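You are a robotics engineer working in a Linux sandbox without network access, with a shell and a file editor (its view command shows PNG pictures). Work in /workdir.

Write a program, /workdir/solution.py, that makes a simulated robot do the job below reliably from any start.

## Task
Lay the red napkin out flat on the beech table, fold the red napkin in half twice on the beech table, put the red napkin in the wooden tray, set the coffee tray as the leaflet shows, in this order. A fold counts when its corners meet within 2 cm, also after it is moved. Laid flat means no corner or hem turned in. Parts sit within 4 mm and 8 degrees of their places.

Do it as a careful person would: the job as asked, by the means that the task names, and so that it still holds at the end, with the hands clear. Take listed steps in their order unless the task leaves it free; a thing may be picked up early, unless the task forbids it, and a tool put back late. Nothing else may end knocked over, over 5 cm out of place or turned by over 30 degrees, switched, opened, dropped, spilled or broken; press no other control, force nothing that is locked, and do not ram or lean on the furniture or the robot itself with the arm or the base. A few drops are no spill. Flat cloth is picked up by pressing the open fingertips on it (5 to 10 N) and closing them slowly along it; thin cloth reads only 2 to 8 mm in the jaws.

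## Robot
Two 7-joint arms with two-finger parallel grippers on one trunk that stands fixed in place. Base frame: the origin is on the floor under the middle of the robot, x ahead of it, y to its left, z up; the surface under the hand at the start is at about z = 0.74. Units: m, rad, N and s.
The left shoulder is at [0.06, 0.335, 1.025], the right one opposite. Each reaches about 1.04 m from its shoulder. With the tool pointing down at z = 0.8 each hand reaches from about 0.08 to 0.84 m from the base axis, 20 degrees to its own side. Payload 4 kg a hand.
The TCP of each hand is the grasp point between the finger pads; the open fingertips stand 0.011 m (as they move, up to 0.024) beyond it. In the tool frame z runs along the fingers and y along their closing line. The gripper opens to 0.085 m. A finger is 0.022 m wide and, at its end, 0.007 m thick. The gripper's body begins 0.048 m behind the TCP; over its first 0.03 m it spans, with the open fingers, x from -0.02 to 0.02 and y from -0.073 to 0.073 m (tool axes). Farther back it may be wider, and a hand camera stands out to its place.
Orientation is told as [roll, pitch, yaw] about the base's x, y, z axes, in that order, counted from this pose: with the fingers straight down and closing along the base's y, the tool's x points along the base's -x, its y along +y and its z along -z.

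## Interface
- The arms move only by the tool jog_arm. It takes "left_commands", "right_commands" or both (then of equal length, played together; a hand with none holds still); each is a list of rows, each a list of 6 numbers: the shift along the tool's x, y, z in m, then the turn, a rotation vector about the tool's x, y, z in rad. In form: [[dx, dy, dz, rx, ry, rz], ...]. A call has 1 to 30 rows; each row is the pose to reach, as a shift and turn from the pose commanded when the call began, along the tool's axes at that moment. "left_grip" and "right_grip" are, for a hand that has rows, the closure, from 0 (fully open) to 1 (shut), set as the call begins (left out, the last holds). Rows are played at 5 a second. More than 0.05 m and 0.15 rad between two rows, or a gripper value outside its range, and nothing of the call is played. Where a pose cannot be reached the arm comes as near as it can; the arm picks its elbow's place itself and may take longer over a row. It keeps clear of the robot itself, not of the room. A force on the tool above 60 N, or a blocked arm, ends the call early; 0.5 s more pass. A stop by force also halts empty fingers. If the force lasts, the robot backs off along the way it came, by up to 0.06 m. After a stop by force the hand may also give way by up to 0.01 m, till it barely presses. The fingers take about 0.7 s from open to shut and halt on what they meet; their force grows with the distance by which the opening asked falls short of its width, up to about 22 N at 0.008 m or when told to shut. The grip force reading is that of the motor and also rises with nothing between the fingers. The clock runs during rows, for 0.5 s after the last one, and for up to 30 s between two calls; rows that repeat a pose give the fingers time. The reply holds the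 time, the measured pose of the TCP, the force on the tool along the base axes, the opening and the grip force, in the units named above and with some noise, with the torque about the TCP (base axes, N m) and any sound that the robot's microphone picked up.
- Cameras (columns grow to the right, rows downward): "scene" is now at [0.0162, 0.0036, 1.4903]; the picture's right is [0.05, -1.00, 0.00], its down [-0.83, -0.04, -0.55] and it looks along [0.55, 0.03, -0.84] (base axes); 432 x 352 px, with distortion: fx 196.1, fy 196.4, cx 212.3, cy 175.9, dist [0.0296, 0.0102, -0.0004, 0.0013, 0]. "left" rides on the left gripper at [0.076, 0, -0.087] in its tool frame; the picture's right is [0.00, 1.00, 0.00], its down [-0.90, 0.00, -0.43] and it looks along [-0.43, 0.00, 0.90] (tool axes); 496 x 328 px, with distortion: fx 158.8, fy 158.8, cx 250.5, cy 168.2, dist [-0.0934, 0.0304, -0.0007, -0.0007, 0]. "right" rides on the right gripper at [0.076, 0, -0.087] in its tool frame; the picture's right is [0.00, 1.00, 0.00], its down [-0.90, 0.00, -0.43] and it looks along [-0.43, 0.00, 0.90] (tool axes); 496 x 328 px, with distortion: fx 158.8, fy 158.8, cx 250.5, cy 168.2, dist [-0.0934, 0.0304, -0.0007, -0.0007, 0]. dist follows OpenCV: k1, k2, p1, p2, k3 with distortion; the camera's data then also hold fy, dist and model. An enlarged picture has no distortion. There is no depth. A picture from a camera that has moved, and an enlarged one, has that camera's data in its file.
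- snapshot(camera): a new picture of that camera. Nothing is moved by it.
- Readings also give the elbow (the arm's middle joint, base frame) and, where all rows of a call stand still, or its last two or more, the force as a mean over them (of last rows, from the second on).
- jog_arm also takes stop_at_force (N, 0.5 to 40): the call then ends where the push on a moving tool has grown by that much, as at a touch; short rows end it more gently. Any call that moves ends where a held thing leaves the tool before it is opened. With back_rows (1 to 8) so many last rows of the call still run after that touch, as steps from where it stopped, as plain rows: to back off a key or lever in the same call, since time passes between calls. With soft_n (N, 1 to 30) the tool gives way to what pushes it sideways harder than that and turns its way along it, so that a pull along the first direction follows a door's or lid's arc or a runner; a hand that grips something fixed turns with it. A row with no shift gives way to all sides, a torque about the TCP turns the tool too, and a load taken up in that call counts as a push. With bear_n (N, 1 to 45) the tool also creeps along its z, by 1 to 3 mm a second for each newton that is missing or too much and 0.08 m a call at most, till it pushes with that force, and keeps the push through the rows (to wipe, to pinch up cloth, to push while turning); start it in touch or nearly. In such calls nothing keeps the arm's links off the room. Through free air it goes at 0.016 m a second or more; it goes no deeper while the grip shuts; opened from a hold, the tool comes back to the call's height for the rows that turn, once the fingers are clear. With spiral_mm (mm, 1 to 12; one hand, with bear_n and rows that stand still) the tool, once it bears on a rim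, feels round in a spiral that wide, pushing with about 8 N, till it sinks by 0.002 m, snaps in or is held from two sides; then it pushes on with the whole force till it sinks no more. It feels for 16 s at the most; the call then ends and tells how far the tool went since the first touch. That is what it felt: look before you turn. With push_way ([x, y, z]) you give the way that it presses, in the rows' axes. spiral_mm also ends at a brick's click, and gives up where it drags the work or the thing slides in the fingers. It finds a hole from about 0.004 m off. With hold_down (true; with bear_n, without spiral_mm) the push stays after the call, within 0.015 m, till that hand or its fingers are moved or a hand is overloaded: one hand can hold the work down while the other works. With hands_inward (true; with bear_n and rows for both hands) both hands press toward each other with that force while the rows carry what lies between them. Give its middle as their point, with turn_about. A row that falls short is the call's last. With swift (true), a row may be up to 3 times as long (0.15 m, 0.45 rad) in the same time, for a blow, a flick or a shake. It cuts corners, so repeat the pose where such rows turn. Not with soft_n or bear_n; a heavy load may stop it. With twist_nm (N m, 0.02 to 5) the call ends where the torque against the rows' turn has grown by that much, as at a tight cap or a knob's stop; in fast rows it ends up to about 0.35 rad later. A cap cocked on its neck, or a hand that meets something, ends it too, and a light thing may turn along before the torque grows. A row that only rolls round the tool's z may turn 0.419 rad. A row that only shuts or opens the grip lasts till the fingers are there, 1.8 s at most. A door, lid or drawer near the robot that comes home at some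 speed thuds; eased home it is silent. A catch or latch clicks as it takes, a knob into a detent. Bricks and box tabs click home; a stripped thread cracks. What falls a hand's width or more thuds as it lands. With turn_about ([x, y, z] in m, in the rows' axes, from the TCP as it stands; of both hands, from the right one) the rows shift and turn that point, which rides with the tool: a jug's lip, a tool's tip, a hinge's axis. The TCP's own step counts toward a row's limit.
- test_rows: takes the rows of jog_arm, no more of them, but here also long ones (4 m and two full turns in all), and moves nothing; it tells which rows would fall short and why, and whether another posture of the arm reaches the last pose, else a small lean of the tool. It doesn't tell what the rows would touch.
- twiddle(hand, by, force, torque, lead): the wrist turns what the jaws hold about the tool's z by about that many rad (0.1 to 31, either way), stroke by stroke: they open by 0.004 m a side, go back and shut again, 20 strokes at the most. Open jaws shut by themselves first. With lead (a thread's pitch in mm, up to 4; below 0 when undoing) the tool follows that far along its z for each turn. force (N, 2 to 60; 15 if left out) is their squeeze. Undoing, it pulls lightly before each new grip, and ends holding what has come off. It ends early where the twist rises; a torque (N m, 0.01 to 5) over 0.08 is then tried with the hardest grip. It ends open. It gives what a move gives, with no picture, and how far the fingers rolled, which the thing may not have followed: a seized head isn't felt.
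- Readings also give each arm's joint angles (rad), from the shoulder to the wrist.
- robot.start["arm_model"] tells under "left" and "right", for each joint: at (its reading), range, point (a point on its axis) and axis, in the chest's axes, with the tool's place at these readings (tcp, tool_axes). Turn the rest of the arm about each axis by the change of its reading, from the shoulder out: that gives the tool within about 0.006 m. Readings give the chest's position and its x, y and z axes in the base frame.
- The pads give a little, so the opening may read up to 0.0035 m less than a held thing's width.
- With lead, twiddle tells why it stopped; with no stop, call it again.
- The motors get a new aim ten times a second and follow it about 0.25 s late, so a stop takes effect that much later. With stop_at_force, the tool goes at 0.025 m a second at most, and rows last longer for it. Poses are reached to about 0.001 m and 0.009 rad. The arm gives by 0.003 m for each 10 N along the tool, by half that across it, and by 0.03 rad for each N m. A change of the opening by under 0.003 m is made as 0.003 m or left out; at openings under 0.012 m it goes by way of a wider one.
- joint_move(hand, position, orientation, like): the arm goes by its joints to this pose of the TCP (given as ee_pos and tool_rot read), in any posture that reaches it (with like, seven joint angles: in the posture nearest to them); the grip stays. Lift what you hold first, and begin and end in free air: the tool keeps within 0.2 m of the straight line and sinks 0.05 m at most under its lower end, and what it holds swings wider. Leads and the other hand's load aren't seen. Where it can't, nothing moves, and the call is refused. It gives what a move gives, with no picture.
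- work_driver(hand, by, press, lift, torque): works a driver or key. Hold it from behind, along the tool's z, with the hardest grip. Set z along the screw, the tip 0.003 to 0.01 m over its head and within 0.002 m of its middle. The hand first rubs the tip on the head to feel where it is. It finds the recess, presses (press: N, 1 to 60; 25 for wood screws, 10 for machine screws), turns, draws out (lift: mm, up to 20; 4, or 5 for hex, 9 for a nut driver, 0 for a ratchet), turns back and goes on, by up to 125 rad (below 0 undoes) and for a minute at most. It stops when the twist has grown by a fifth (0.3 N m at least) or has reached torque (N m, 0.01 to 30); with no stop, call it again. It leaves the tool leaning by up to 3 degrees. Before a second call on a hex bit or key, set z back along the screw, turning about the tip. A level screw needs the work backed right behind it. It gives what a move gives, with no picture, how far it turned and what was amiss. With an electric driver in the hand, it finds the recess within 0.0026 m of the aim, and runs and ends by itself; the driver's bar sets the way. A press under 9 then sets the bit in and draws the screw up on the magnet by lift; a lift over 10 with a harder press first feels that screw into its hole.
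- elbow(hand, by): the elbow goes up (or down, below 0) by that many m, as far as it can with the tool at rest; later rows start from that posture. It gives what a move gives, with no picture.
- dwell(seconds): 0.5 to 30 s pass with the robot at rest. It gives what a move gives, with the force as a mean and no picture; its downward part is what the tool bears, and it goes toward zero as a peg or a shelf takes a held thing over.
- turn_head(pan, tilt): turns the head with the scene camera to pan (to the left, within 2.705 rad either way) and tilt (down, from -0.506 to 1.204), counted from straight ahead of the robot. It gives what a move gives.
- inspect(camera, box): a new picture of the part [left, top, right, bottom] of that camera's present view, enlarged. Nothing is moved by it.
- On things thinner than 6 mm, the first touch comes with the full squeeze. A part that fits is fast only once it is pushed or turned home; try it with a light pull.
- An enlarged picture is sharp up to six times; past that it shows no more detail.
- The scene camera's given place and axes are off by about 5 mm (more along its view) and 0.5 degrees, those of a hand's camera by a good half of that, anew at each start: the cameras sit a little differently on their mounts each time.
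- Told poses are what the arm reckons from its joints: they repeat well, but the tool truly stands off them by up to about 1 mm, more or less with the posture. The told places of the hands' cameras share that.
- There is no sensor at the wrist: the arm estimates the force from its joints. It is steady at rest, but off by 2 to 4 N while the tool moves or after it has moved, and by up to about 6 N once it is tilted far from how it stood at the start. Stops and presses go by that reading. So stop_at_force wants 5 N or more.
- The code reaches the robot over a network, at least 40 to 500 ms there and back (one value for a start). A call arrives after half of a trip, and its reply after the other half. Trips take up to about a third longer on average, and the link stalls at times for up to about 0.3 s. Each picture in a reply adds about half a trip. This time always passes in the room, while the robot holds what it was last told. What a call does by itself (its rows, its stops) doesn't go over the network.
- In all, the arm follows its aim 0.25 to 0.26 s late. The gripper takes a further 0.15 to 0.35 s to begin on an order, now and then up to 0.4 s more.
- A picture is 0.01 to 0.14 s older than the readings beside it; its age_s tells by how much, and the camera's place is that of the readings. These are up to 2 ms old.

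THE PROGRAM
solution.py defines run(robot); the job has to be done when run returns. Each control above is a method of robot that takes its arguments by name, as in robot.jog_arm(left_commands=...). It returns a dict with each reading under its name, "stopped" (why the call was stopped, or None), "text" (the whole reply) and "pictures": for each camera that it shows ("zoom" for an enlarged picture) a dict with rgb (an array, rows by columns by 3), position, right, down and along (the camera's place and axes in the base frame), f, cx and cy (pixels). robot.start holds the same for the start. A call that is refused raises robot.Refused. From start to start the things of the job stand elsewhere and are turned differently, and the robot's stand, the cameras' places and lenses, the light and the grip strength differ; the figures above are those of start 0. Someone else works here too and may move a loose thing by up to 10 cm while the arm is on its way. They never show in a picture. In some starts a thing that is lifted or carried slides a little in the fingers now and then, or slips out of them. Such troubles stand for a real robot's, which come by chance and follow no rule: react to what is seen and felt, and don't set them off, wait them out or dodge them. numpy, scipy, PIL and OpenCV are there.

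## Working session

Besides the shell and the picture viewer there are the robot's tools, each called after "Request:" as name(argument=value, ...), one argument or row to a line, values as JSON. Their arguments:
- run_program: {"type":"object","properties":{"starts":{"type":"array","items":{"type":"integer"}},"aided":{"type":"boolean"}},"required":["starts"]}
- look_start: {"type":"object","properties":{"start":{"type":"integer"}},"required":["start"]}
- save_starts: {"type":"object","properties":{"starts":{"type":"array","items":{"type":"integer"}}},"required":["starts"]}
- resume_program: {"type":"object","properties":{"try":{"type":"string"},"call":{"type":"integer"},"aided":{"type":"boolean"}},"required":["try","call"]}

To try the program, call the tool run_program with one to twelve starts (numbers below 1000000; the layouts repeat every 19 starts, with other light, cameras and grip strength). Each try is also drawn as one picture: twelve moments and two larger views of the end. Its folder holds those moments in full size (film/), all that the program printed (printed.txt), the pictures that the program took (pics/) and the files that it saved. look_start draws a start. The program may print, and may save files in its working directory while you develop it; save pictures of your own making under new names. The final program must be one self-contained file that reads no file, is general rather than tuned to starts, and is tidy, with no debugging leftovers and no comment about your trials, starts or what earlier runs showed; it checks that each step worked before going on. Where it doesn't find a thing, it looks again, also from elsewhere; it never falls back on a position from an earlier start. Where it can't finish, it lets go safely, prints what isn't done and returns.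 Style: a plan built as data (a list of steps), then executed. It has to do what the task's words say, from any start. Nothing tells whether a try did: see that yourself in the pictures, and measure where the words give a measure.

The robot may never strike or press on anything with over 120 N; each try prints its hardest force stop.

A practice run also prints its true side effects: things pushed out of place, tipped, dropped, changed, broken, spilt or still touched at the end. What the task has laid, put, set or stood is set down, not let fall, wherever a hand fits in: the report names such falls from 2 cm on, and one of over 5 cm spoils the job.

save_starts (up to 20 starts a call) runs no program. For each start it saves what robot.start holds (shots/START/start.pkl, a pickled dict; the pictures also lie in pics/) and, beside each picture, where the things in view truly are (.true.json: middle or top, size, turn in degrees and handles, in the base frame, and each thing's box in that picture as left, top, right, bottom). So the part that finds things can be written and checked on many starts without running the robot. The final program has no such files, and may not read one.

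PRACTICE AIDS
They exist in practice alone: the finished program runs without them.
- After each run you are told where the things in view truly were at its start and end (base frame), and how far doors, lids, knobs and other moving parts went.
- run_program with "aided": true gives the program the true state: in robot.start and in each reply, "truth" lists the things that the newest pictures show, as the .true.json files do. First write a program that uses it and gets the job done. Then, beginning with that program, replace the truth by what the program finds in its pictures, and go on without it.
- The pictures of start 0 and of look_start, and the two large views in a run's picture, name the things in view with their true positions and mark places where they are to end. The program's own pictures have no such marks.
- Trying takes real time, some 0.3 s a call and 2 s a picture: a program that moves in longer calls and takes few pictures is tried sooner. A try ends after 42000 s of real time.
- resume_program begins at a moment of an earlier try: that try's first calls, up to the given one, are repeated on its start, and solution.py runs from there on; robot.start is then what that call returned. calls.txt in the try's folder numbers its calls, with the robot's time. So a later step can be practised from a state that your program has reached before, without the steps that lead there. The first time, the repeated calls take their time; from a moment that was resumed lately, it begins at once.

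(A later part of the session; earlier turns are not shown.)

Request:
run_program(
  starts=[19,21,22,23,25,26,28,30,31,33,34,37],
  aided=true,
)

```text
start 19: the program ran to its end; ended at 367 s after 178 calls; force stops 0; side effects: guest basket was pushed out of place; picture: runs/016_start19/film.png
truly, at the start (base frame, m): red napkin middle [0.348, 0.021, 0.762], its own corners [[0.337, 0.018, 0.741], [0.433, 0.04, 0.741], [0.354, 0.007, 0.788], [0.227, 0.003, 0.741]], 21% lying open; beech table top [0.6, 0.03, 0.74], turned -90.0 degrees; wooden tray inside top [0.395, 0.237, 0.745], turned -120.0 degrees; copper coffee tray middle [0.305, -0.269, 0.745], turned -94.0 degrees; coffee saucer middle [0.54, -0.227, 0.754], turned -78.0 degrees; small water tumbler middle [0.441, -0.219, 0.78], turned -78.0 degrees; brass sweet dish middle [0.462, -0.298, 0.757], turned -78.0 degrees; lemon cologne bottle middle [0.493, -0.353, 0.784], turned -78.0 degrees; guest cup middle [0.577, -0.352, 0.772], turned -78.0 degrees; domed dish lid middle [0.486, -0.415, 0.767], turned -78.0 degrees; crockery tray middle [0.52, -0.305, 0.744], turned -78.0 degrees; wooden tray middle [0.395, 0.237, 0.754], turned -120.0 degrees; coffee tray leaflet middle [0.74, -0.052, 0.873], turned -82.0 degrees
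truly, at the end (base frame, m): red napkin middle [0.438, 0.054, 0.744], its own corners [[0.281, -0.069, 0.743], [0.489, -0.022, 0.751], [0.484, 0.13, 0.745], [0.322, 0.162, 0.742]], 68% lying open; beech table top [0.6, 0.03, 0.74], turned -90.0 degrees; wooden tray inside top [0.394, 0.466, 0.745], turned -120.0 degrees; copper coffee tray middle [0.305, -0.269, 0.745], turned -94.0 degrees; coffee saucer middle [0.54, -0.227, 0.754], turned -78.0 degrees; small water tumbler middle [0.441, -0.219, 0.78], turned -78.0 degrees; brass sweet dish middle [0.462, -0.298, 0.757], turned -78.0 degrees; lemon cologne bottle middle [0.493, -0.353, 0.784], turned -78.0 degrees; guest cup middle [0.577, -0.352, 0.772], turned -78.0 degrees; domed dish lid middle [0.486, -0.415, 0.767], turned -78.0 degrees; wooden tray middle [0.394, 0.466, 0.754], turned -120.0 degrees; crockery tray middle [0.52, -0.305, 0.744], turned -78.0 degrees; coffee tray leaflet middle [0.74, -0.052, 0.873], turned -82.0 degrees
time up

start 21: the program ran to its end; ended at 365 s after 197 calls; force stops 0; side effects: guest basket was pushed out of place; picture: runs/016_start21/film.png
truly, at the start (base frame, m): red napkin middle [0.491, -0.089, 0.761], its own corners [[0.479, -0.089, 0.74], [0.573, -0.099, 0.746], [0.446, -0.112, 0.765], [0.361, -0.079, 0.741]], 21% lying open; beech table top [0.6, -0.07, 0.74], turned -90.0 degrees; wooden tray inside top [0.385, 0.294, 0.745], turned -91.0 degrees; copper coffee tray middle [0.302, -0.441, 0.745], turned -90.0 degrees; coffee saucer middle [0.54, -0.327, 0.754], turned -78.0 degrees; small water tumbler middle [0.441, -0.319, 0.78], turned -78.0 degrees; brass sweet dish middle [0.462, -0.398, 0.757], turned -78.0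 degrees; lemon cologne bottle middle [0.493, -0.453, 0.784], turned -78.0 degrees; guest cup middle [0.577, -0.452, 0.772], turned -78.0 degrees; domed dish lid middle [0.486, -0.515, 0.767], turned -78.0 degrees; crockery tray middle [0.52, -0.405, 0.744], turned -78.0 degrees; coffee tray leaflet middle [0.657, -0.023, 0.873], turned -86.0 degrees; wooden tray middle [0.385, 0.294, 0.754], turned -91.0 degrees
truly, at the end (base frame, m): red napkin middle [0.37, -0.001, 0.746], its own corners [[0.312, -0.08, 0.743], [0.301, -0.066, 0.741], [0.303, -0.071, 0.743], [0.306, -0.043, 0.74]], 26% lying open; beech table top [0.6, -0.07, 0.74], turned -90.0 degrees; wooden tray inside top [0.384, 0.368, 0.745], turned -91.0 degrees; copper coffee tray middle [0.302, -0.441, 0.745], turned -90.0 degrees; coffee saucer middle [0.54, -0.327, 0.754], turned -78.0 degrees; small water tumbler middle [0.441, -0.319, 0.78], turned -78.0 degrees; brass sweet dish middle [0.462, -0.398, 0.757], turned -78.0 degrees; lemon cologne bottle middle [0.493, -0.453, 0.784], turned -78.0 degrees; guest cup middle [0.577, -0.452, 0.772], turned -78.0 degrees; domed dish lid middle [0.486, -0.515, 0.767], turned -78.0 degrees; wooden tray middle [0.384, 0.368, 0.754], turned -91.0 degrees; crockery tray middle [0.52, -0.405, 0.744], turned -78.0 degrees; coffee tray leaflet middle [0.657, -0.023, 0.873], turned -86.0 degrees
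flat 274 0.99; fold1 [2, 7]; fold2 (0.072, 0.008) True 23; time up

start 22: the program ran to its end; ended at 344 s after 154 calls; force stops 0; side effects: guest basket was pushed out of place; picture: runs/016_start22/film.png
truly, at the start (base frame, m): red napkin middle [0.48, -0.033, 0.764], its own corners [[0.466, -0.039, 0.741], [0.576, -0.016, 0.742], [0.507, -0.066, 0.787], [0.37, -0.054, 0.741]], 20% lying open; beech table top [0.65, -0.02, 0.74], turned -90.0 degrees; wooden tray inside top [0.512, 0.258, 0.745], turned -89.0 degrees; copper coffee tray middle [0.359, -0.357, 0.745], turned -88.0 degrees; coffee saucer middle [0.59, -0.277, 0.754], turned -78.0 degrees; small water tumbler middle [0.491, -0.269, 0.78], turned -78.0 degrees; brass sweet dish middle [0.512, -0.348, 0.757], turned -78.0 degrees; lemon cologne bottle middle [0.543, -0.403, 0.784], turned -78.0 degrees; guest cup middle [0.666, -0.424, 0.772], turned -9.0 degrees; domed dish lid middle [0.536, -0.465, 0.767], turned -78.0 degrees; crockery tray middle [0.57, -0.355, 0.744], turned -78.0 degrees; wooden tray middle [0.512, 0.258, 0.754], turned -89.0 degrees; coffee tray leaflet middle [0.766, 0.015, 0.873], turned -86.0 degrees
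truly, at the end (base frame, m): red napkin middle [0.436, 0.012, 0.743], its own corners [[0.308, -0.144, 0.745], [0.594, -0.109, 0.748], [0.562, 0.111, 0.741], [0.286, 0.146, 0.741]], 93% lying open; beech table top [0.65, -0.02, 0.74], turned -90.0 degrees; wooden tray inside top [0.514, 0.415, 0.745], turned -88.0 degrees; copper coffee tray middle [0.359, -0.357, 0.745], turned -88.0 degrees; coffee saucer middle [0.59, -0.277, 0.754], turned -78.0 degrees; small water tumbler middle [0.491, -0.269, 0.78], turned -78.0 degrees; brass sweet dish middle [0.512, -0.348, 0.757], turned -78.0 degrees; lemon cologne bottle middle [0.543, -0.403, 0.784], turned -78.0 degrees; guest cup middle [0.666, -0.424, 0.772], turned -9.0 degrees; domed dish lid middle [0.536, -0.465, 0.767], turned -78.0 degrees; wooden tray middle [0.514, 0.415, 0.754], turned -88.0 degrees; crockery tray middle [0.57, -0.355, 0.744], turned -78.0 degrees
time up

start 23: the program ran to its end; ended at 353 s after 147 calls; force stops 0; side effects: guest basket was pushed out of place; picture: runs/016_start23/film.png
truly, at the start (base frame, m): red napkin middle [0.393, -0.076, 0.765], its own corners [[0.376, -0.076, 0.741], [0.478, -0.062, 0.741], [0.379, -0.099, 0.75], [0.279, -0.066, 0.741]], 17% lying open; beech table top [0.6, -0.07, 0.74], turned -90.0 degrees; wooden tray inside top [0.425, 0.191, 0.745], turned -62.0 degrees; copper coffee tray middle [0.308, -0.382, 0.745], turned -89.0 degrees; coffee saucer middle [0.54, -0.327, 0.754], turned -78.0 degrees; small water tumbler middle [0.441, -0.318, 0.78], turned -78.0 degrees; brass sweet dish middle [0.462, -0.398, 0.757], turned -78.0 degrees; lemon cologne bottle middle [0.493, -0.453, 0.784], turned -78.0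 degrees; guest cup middle [0.586, -0.476, 0.772], turned 94.0 degrees; domed dish lid middle [0.486, -0.514, 0.767], turned -78.0 degrees; crockery tray middle [0.52, -0.405, 0.744], turned -78.0 degrees; wooden tray middle [0.425, 0.191, 0.754], turned -62.0 degrees; coffee tray leaflet middle [0.74, -0.042, 0.873], turned -83.0 degrees
truly, at the end (base frame, m): red napkin middle [0.376, -0.004, 0.743], its own corners [[0.238, 0.139, 0.741], [0.504, 0.123, 0.751], [0.513, -0.151, 0.742], [0.244, -0.139, 0.741]], 89% lying open; beech table top [0.6, -0.07, 0.74], turned -90.0 degrees; wooden tray inside top [0.423, 0.375, 0.745], turned -62.0 degrees; copper coffee tray middle [0.308, -0.382, 0.745], turned -89.0 degrees; coffee saucer middle [0.54, -0.327, 0.754], turned -78.0 degrees; small water tumbler middle [0.441, -0.318, 0.78], turned -78.0 degrees; brass sweet dish middle [0.462, -0.398, 0.757], turned -78.0 degrees; lemon cologne bottle middle [0.493, -0.453, 0.784], turned -78.0 degrees; guest cup middle [0.586, -0.476, 0.772], turned 94.0 degrees; domed dish lid middle [0.486, -0.514, 0.767], turned -78.0 degrees; wooden tray middle [0.423, 0.375, 0.754], turned -62.0 degrees; crockery tray middle [0.52, -0.405, 0.744], turned -78.0 degrees
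time up

start 25: the program ran to its end; ended at 357 s after 176 calls; force stops 0; side effects: guest basket was pushed out of place; picture: runs/016_start25/film.png
truly, at the start (base frame, m): red napkin middle [0.428, -0.045, 0.756], its own corners [[0.427, -0.021, 0.74], [0.536, -0.038, 0.743], [0.394, -0.109, 0.743], [0.315, 0.027, 0.741]], 23% lying open; beech table top [0.6, -0.02, 0.74], turned -90.0 degrees; wooden tray inside top [0.405, 0.304, 0.745], turned -89.0 degrees; copper coffee tray middle [0.306, -0.285, 0.745], turned -86.0 degrees; coffee saucer middle [0.54, -0.277, 0.754], turned -78.0 degrees; small water tumbler middle [0.441, -0.268, 0.78], turned -78.0 degrees; brass sweet dish middle [0.462, -0.348, 0.757], turned -78.0 degrees; lemon cologne bottle middle [0.493, -0.403, 0.784], turned -78.0 degrees; guest cup middle [0.577, -0.402, 0.772], turned -78.0 degrees; domed dish lid middle [0.486, -0.464, 0.767], turned -78.0 degrees; crockery tray middle [0.52, -0.355, 0.744], turned -78.0 degrees; wooden tray middle [0.405, 0.304, 0.754], turned -89.0 degrees; coffee tray leaflet middle [0.713, 0.02, 0.873], turned -90.0 degrees
truly, at the end (base frame, m): red napkin middle [0.342, 0.068, 0.753], its own corners [[0.283, 0.037, 0.741], [0.296, 0.035, 0.741], [0.296, 0.001, 0.741], [0.304, 0.013, 0.752]], 23% lying open; beech table top [0.6, -0.02, 0.74], turned -90.0 degrees; wooden tray inside top [0.403, 0.46, 0.745], turned -89.0 degrees; copper coffee tray middle [0.306, -0.285, 0.745], turned -86.0 degrees; coffee saucer middle [0.54, -0.277, 0.754], turned -78.0 degrees; small water tumbler middle [0.441, -0.268, 0.78], turned -78.0 degrees; brass sweet dish middle [0.462, -0.348, 0.757], turned -78.0 degrees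; lemon cologne bottle middle [0.493, -0.403, 0.784], turned -78.0 degrees; guest cup middle [0.577, -0.402, 0.772], turned -78.0 degrees; domed dish lid middle [0.486, -0.464, 0.767], turned -78.0 degrees; wooden tray middle [0.403, 0.46, 0.754], turned -89.0 degrees; crockery tray middle [0.52, -0.355, 0.744], turned -78.0 degrees
flat 108 0.96; the first fold is not true; flat 265 0.99; fold1 [3, 8]; fold2 (0.064, 0.016) True 49; time up

start 26: the program ran to its end; ended at 364 s after 160 calls; force stops 0; side effects: guest basket was pushed out of place; picture: runs/016_start26/film.png
truly, at the start (base frame, m): red napkin middle [0.459, 0.06, 0.762], its own corners [[0.443, 0.043, 0.741], [0.549, 0.063, 0.741], [0.384, 0.028, 0.769], [0.36, 0.055, 0.741]], 18% lying open; beech table top [0.6, 0.03, 0.74], turned -90.0 degrees; wooden tray inside top [0.449, 0.246, 0.745], turned -78.0 degrees; copper coffee tray middle [0.302, -0.292, 0.745], turned -92.0 degrees; coffee saucer middle [0.54, -0.227, 0.754], turned -78.0 degrees; small water tumbler middle [0.441, -0.219, 0.78], turned -78.0 degrees; brass sweet dish middle [0.462, -0.298, 0.757], turned -78.0 degrees; lemon cologne bottle middle [0.493, -0.353, 0.784], turned -78.0 degrees; guest cup middle [0.606, -0.333, 0.772], turned -14.0 degrees; domed dish lid middle [0.486, -0.415, 0.767], turned -78.0 degrees; crockery tray middle [0.52, -0.305, 0.744], turned -78.0 degrees; wooden tray middle [0.449, 0.246, 0.754], turned -78.0 degrees; coffee tray leaflet middle [0.722, 0.027, 0.873], turned -94.0 degrees
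truly, at the end (base frame, m): red napkin middle [0.437, 0.083, 0.748], its own corners [[0.489, -0.061, 0.752], [0.487, 0.206, 0.75], [0.373, 0.204, 0.742], [0.275, 0.008, 0.741]], 53% lying open; beech table top [0.6, 0.03, 0.74], turned -90.0 degrees; wooden tray inside top [0.449, 0.49, 0.745], turned -78.0 degrees; copper coffee tray middle [0.302, -0.292, 0.745], turned -92.0 degrees; coffee saucer middle [0.545, -0.238, 0.754], turned -79.0 degrees; small water tumbler middle [0.446, -0.227, 0.78], turned -79.0 degrees; brass sweet dish middle [0.466, -0.307, 0.757], turned -79.0 degrees; lemon cologne bottle middle [0.495, -0.362, 0.784], turned -79.0 degrees; guest cup middle [0.609, -0.345, 0.772], turned -15.0 degrees; domed dish lid middle [0.487, -0.424, 0.767], turned -79.0 degrees; wooden tray middle [0.449, 0.49, 0.754], turned -78.0 degrees; crockery tray middle [0.523, -0.315, 0.744], turned -79.0 degrees
time up

start 28: the program ran to its end; ended at 302 s after 173 calls; force stops 0; side effects: none; picture: runs/016_start28/film.png
truly, at the start (base frame, m): red napkin middle [0.361, -0.025, 0.759], its own corners [[0.367, -0.006, 0.741], [0.458, -0.035, 0.741], [0.347, -0.081, 0.755], [0.223, -0.006, 0.741]], 22% lying open; beech table top [0.6, 0.03, 0.74], turned -90.0 degrees; wooden tray inside top [0.412, 0.296, 0.745], turned -55.0 degrees; copper coffee tray middle [0.307, -0.33, 0.745], turned -87.0 degrees; coffee saucer middle [0.54, -0.227, 0.754], turned -78.0 degrees; small water tumbler middle [0.441, -0.219, 0.78], turned -78.0 degrees; brass sweet dish middle [0.462, -0.298, 0.757], turned -78.0 degrees; lemon cologne bottle middle [0.493, -0.353, 0.784], turned -78.0 degrees; guest cup middle [0.701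, -0.339, 0.768], turned -13.0 degrees; domed dish lid middle [0.486, -0.415, 0.767], turned -78.0 degrees; crockery tray middle [0.52, -0.305, 0.744], turned -78.0 degrees; wooden tray middle [0.412, 0.296, 0.754], turned -55.0 degrees; coffee tray leaflet middle [0.738, 0.02, 0.873], turned -94.0 degrees
truly, at the end (base frame, m): red napkin middle [0.414, 0.288, 0.75], its own corners [[0.514, 0.265, 0.746], [0.519, 0.275, 0.747], [0.509, 0.283, 0.752], [0.491, 0.268, 0.747]], 26% lying open; beech table top [0.6, 0.03, 0.74], turned -90.0 degrees; wooden tray inside top [0.41, 0.299, 0.745], turned -55.0 degrees; copper coffee tray middle [0.307, -0.33, 0.745], turned -87.0 degrees; coffee saucer middle [0.54, -0.227, 0.754], turned -78.0 degrees; small water tumbler middle [0.441, -0.219, 0.78], turned -78.0 degrees; brass sweet dish middle [0.462, -0.298, 0.757], turned -78.0 degrees; lemon cologne bottle middle [0.493, -0.353, 0.784], turned -78.0 degrees; guest cup middle [0.701, -0.339, 0.768], turned -13.0 degrees; domed dish lid middle [0.486, -0.415, 0.767], turned -78.0 degrees; crockery tray middle [0.52, -0.305, 0.744], turned -78.0 degrees; wooden tray middle [0.41, 0.299, 0.754], turned -55.0 degrees
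flat 167 0.96; fold1 [13, 28]; fold2 (0.072, 0.0245) False 51; square 35; tray 29;

start 30: the program ran to its end; ended at 366 s after 160 calls; force stops 0; side effects: guest basket was pushed out of place; picture: runs/016_start30/film.png
truly, at the start (base frame, m): red napkin middle [0.459, -0.019, 0.762], its own corners [[0.443, -0.025, 0.741], [0.546, -0.038, 0.741], [0.467, -0.051, 0.786], [0.35, 0.019, 0.741]], 18% lying open; beech table top [0.6, 0.03, 0.74], turned -90.0 degrees; wooden tray inside top [0.405, 0.384, 0.745], turned -89.0 degrees; copper coffee tray middle [0.302, -0.274, 0.745], turned -89.0 degrees; coffee saucer middle [0.54, -0.227, 0.754], turned -78.0 degrees; small water tumbler middle [0.441, -0.219, 0.78], turned -78.0 degrees; brass sweet dish middle [0.462, -0.298, 0.757], turned -78.0 degrees; lemon cologne bottle middle [0.493, -0.353, 0.784], turned -78.0 degrees; guest cup middle [0.609, -0.355, 0.772], turned 36.0 degrees; domed dish lid middle [0.486, -0.415, 0.767], turned -78.0 degrees; crockery tray middle [0.52, -0.305, 0.744], turned -78.0 degrees; coffee tray leaflet middle [0.675, 0.103, 0.873], turned -94.0 degrees; wooden tray middle [0.405, 0.384, 0.754], turned -89.0 degrees
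truly, at the end (base frame, m): red napkin middle [0.367, 0.058, 0.742], its own corners [[0.211, 0.194, 0.741], [0.491, 0.208, 0.742], [0.524, -0.074, 0.743], [0.248, -0.074, 0.741]], 97% lying open; beech table top [0.6, 0.03, 0.74], turned -90.0 degrees; wooden tray inside top [0.406, 0.468, 0.745], turned -88.0 degrees; copper coffee tray middle [0.302, -0.274, 0.745], turned -89.0 degrees; coffee saucer middle [0.54, -0.227, 0.754], turned -78.0 degrees; small water tumbler middle [0.441, -0.219, 0.78], turned -78.0 degrees; brass sweet dish middle [0.462, -0.298, 0.757], turned -78.0 degrees; lemon cologne bottle middle [0.493, -0.353, 0.784], turned -78.0 degrees; guest cup middle [0.609, -0.355, 0.772], turned 36.0 degrees; domed dish lid middle [0.486, -0.415, 0.767], turned -78.0 degrees; wooden tray middle [0.406, 0.468, 0.754], turned -88.0 degrees; crockery tray middle [0.52, -0.305, 0.744], turned -78.0 degrees; coffee tray leaflet middle [0.675, 0.103, 0.873], turned -94.0 degrees
time up

start 31: the program ran to its end; ended at 364 s after 193 calls; force stops 0; side effects: guest basket was pushed out of place; picture: runs/016_start31/film.png
truly, at the start (base frame, m): red napkin middle [0.406, 0.063, 0.758], its own corners [[0.388, 0.068, 0.741], [0.506, 0.062, 0.741], [0.395, 0.022, 0.766], [0.277, 0.096, 0.741]], 22% lying open; beech table top [0.6, 0.03, 0.74], turned -90.0 degrees; wooden tray inside top [0.456, 0.303, 0.745], turned -76.0 degrees; copper coffee tray middle [0.312, -0.288, 0.745], turned -91.0 degrees; coffee saucer middle [0.54, -0.227, 0.754], turned -78.0 degrees; small water tumbler middle [0.441, -0.218, 0.78], turned -78.0 degrees; brass sweet dish middle [0.462, -0.298, 0.757], turned -78.0 degrees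; lemon cologne bottle middle [0.493, -0.353, 0.784], turned -78.0 degrees; guest cup middle [0.597, -0.402, 0.772], turned -74.0 degrees; domed dish lid middle [0.486, -0.414, 0.767], turned -78.0 degrees; wooden tray middle [0.456, 0.303, 0.754], turned -76.0 degrees; crockery tray middle [0.52, -0.305, 0.744], turned -78.0 degrees; coffee tray leaflet middle [0.757, 0.012, 0.873], turned -89.0 degrees
truly, at the end (base frame, m): red napkin middle [0.346, 0.089, 0.77], its own corners [[0.334, 0.019, 0.741], [0.299, 0.026, 0.741], [0.311, 0.091, 0.741], [0.332, 0.045, 0.741]], 17% lying open; beech table top [0.6, 0.03, 0.74], turned -90.0 degrees; wooden tray inside top [0.455, 0.487, 0.745], turned -77.0 degrees; copper coffee tray middle [0.312, -0.288, 0.745], turned -91.0 degrees; coffee saucer middle [0.54, -0.227, 0.754], turned -78.0 degrees; small water tumbler middle [0.441, -0.218, 0.78], turned -78.0 degrees; brass sweet dish middle [0.462, -0.298, 0.757], turned -78.0 degrees; lemon cologne bottle middle [0.493, -0.353, 0.784], turned -78.0 degrees; guest cup middle [0.597, -0.402, 0.772], turned -74.0 degrees; domed dish lid middle [0.486, -0.414, 0.767], turned -78.0 degrees; wooden tray middle [0.455, 0.487, 0.754], turned -77.0 degrees; coffee tray leaflet middle [0.757, 0.012, 0.873], turned -89.0 degrees; crockery tray middle [0.52, -0.305, 0.744], turned -78.0 degrees
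flat 238 0.97; fold1 [6, 18]; fold2 (0.072, 0.0245) True 74; square 76; tray 75; the wooden tray is not to be seen; time up

start 33: the program ran to its end; ended at 342 s after 183 calls; force stops 0; side effects: guest basket was pushed out of place; picture: runs/016_start33/film.png
truly, at the start (base frame, m): red napkin middle [0.363, -0.114, 0.758], its own corners [[0.373, -0.104, 0.741], [0.487, -0.116, 0.742], [0.338, -0.164, 0.773], [0.219, -0.091, 0.741]], 27% lying open; beech table top [0.6, -0.07, 0.74], turned -90.0 degrees; wooden tray inside top [0.376, 0.291, 0.745], turned -103.0 degrees; copper coffee tray middle [0.303, -0.367, 0.745], turned -84.0 degrees; coffee saucer middle [0.543, -0.323, 0.754], turned -75.0 degrees; small water tumbler middle [0.443, -0.32, 0.78], turned -75.0 degrees; brass sweet dish middle [0.468, -0.398, 0.757], turned -75.0 degrees; lemon cologne bottle middle [0.502, -0.451, 0.784], turned -75.0 degrees; guest cup middle [0.618, -0.442, 0.772], turned -17.0 degrees; domed dish lid middle [0.498, -0.513, 0.767], turned -75.0 degrees; crockery tray middle [0.526, -0.402, 0.744], turned -75.0 degrees; coffee tray leaflet middle [0.737, -0.135, 0.873], turned -81.0 degrees; wooden tray middle [0.376, 0.291, 0.754], turned -103.0 degrees
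truly, at the end (base frame, m): red napkin middle [0.477, 0.005, 0.749], its own corners [[0.429, -0.127, 0.748], [0.451, -0.027, 0.754], [0.381, 0.107, 0.741], [0.463, 0.147, 0.741]], 34% lying open; beech table top [0.6, -0.07, 0.74], turned -90.0 degrees; wooden tray inside top [0.375, 0.388, 0.745], turned -103.0 degrees; copper coffee tray middle [0.303, -0.367, 0.745], turned -84.0 degrees; coffee saucer middle [0.543, -0.323, 0.754], turned -75.0 degrees; small water tumbler middle [0.443, -0.32, 0.78], turned -75.0 degrees; brass sweet dish middle [0.468, -0.398, 0.757], turned -75.0 degrees; lemon cologne bottle middle [0.502, -0.451, 0.784], turned -75.0 degrees; guest cup middle [0.618, -0.442, 0.772], turned -17.0 degrees; domed dish lid middle [0.498, -0.513, 0.767], turned -75.0 degrees; wooden tray middle [0.375, 0.388, 0.754], turned -103.0 degrees; crockery tray middle [0.526, -0.402, 0.744], turned -75.0 degrees; coffee tray leaflet middle [0.737, -0.135, 0.873], turned -81.0 degrees
flat 120 0.99; the first fold is not true; time up

start 34: the program ran to its end; ended at 335 s after 186 calls; force stops 0; side effects: none; picture: runs/016_start34/film.png
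truly, at the start (base frame, m): red napkin middle [0.353, -0.018, 0.762], its own corners [[0.359, -0.01, 0.74], [0.462, -0.035, 0.744], [0.319, -0.063, 0.777], [0.214, 0.016, 0.741]], 24% lying open; beech table top [0.6, 0.03, 0.74], turned -90.0 degrees; wooden tray inside top [0.431, 0.234, 0.745], turned -85.0 degrees; copper coffee tray middle [0.311, -0.3, 0.745], turned -90.0 degrees; coffee saucer middle [0.54, -0.227, 0.754], turned -78.0 degrees; small water tumbler middle [0.441, -0.218, 0.78], turned -78.0 degrees; brass sweet dish middle [0.462, -0.298, 0.757], turned -78.0 degrees; lemon cologne bottle middle [0.493, -0.353, 0.784], turned -78.0 degrees; guest cup middle [0.577, -0.352, 0.772], turned -78.0 degrees; domed dish lid middle [0.486, -0.414, 0.767], turned -78.0 degrees; crockery tray middle [0.52, -0.305, 0.744], turned -78.0 degrees; wooden tray middle [0.431, 0.234, 0.754], turned -85.0 degrees; coffee tray leaflet middle [0.722, 0.065, 0.873], turned -94.0 degrees
truly, at the end (base frame, m): red napkin middle [0.43, 0.226, 0.75], its own corners [[0.509, 0.174, 0.759], [0.504, 0.172, 0.747], [0.506, 0.155, 0.747], [0.493, 0.149, 0.749]], 26% lying open; beech table top [0.6, 0.03, 0.74], turned -90.0 degrees; wooden tray inside top [0.428, 0.235, 0.745], turned -86.0 degrees; copper coffee tray middle [0.311, -0.3, 0.745], turned -90.0 degrees; coffee saucer middle [0.54, -0.227, 0.754], turned -78.0 degrees; small water tumbler middle [0.441, -0.218, 0.78], turned -78.0 degrees; brass sweet dish middle [0.462, -0.298, 0.757], turned -78.0 degrees; lemon cologne bottle middle [0.493, -0.353, 0.784], turned -78.0 degrees; guest cup middle [0.577, -0.352, 0.772], turned -78.0 degrees; domed dish lid middle [0.486, -0.414, 0.767],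 turned -78.0 degrees; crockery tray middle [0.52, -0.305, 0.744], turned -78.0 degrees; wooden tray middle [0.428, 0.235, 0.754], turned -86.0 degrees; coffee tray leaflet middle [0.722, 0.065, 0.873], turned -94.0 degrees
flat 198 0.97; fold1 [2, 6]; fold2 (0.072, 0.008) True 19; square 18; tray 29;

start 37: the program ran to its end; ended at 362 s after 164 calls; force stops 0; side effects: guest basket was pushed out of place; picture: runs/016_start37/film.png
truly, at the start (base frame, m): red napkin middle [0.432, 0.039, 0.758], its own corners [[0.427, 0.034, 0.741], [0.537, 0.047, 0.741], [0.455, 0.009, 0.785], [0.292, 0.025, 0.741]], 23% lying open; beech table top [0.65, 0.03, 0.74], turned -90.0 degrees; wooden tray inside top [0.428, 0.29, 0.745], turned -102.0 degrees; copper coffee tray middle [0.35, -0.285, 0.745], turned -92.0 degrees; coffee saucer middle [0.59, -0.227, 0.754], turned -78.0 degrees; small water tumbler middle [0.491, -0.219, 0.78], turned -78.0 degrees; brass sweet dish middle [0.512, -0.298, 0.757], turned -78.0 degrees; lemon cologne bottle middle [0.543, -0.353, 0.784], turned -78.0 degrees; guest cup middle [0.627, -0.352, 0.772], turned -78.0 degrees; domed dish lid middle [0.536, -0.415, 0.767], turned -78.0 degrees; crockery tray middle [0.57, -0.305, 0.744], turned -78.0 degrees; wooden tray middle [0.428, 0.29, 0.754], turned -102.0 degrees; coffee tray leaflet middle [0.775, 0.031, 0.873], turned -89.0 degrees
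truly, at the end (base frame, m): red napkin middle [0.439, 0.047, 0.742], its own corners [[0.586, -0.096, 0.742], [0.573, 0.174, 0.743], [0.296, 0.194, 0.741], [0.299, -0.093, 0.741]], 97% lying open; beech table top [0.65, 0.03, 0.74], turned -90.0 degrees; wooden tray inside top [0.428, 0.482, 0.745], turned -101.0 degrees; copper coffee tray middle [0.35, -0.285, 0.745], turned -92.0 degrees; coffee saucer middle [0.59, -0.227, 0.754], turned -78.0 degrees; small water tumbler middle [0.491, -0.219, 0.78], turned -78.0 degrees; brass sweet dish middle [0.512, -0.298, 0.757], turned -78.0 degrees; lemon cologne bottle middle [0.543, -0.353, 0.784], turned -78.0 degrees; guest cup middle [0.627, -0.352, 0.772], turned -78.0 degrees; domed dish lid middle [0.536, -0.415, 0.767], turned -78.0 degrees; wooden tray middle [0.428, 0.482, 0.754], turned -101.0 degrees; crockery tray middle [0.57, -0.305, 0.744], turned -78.0 degrees
time up
```

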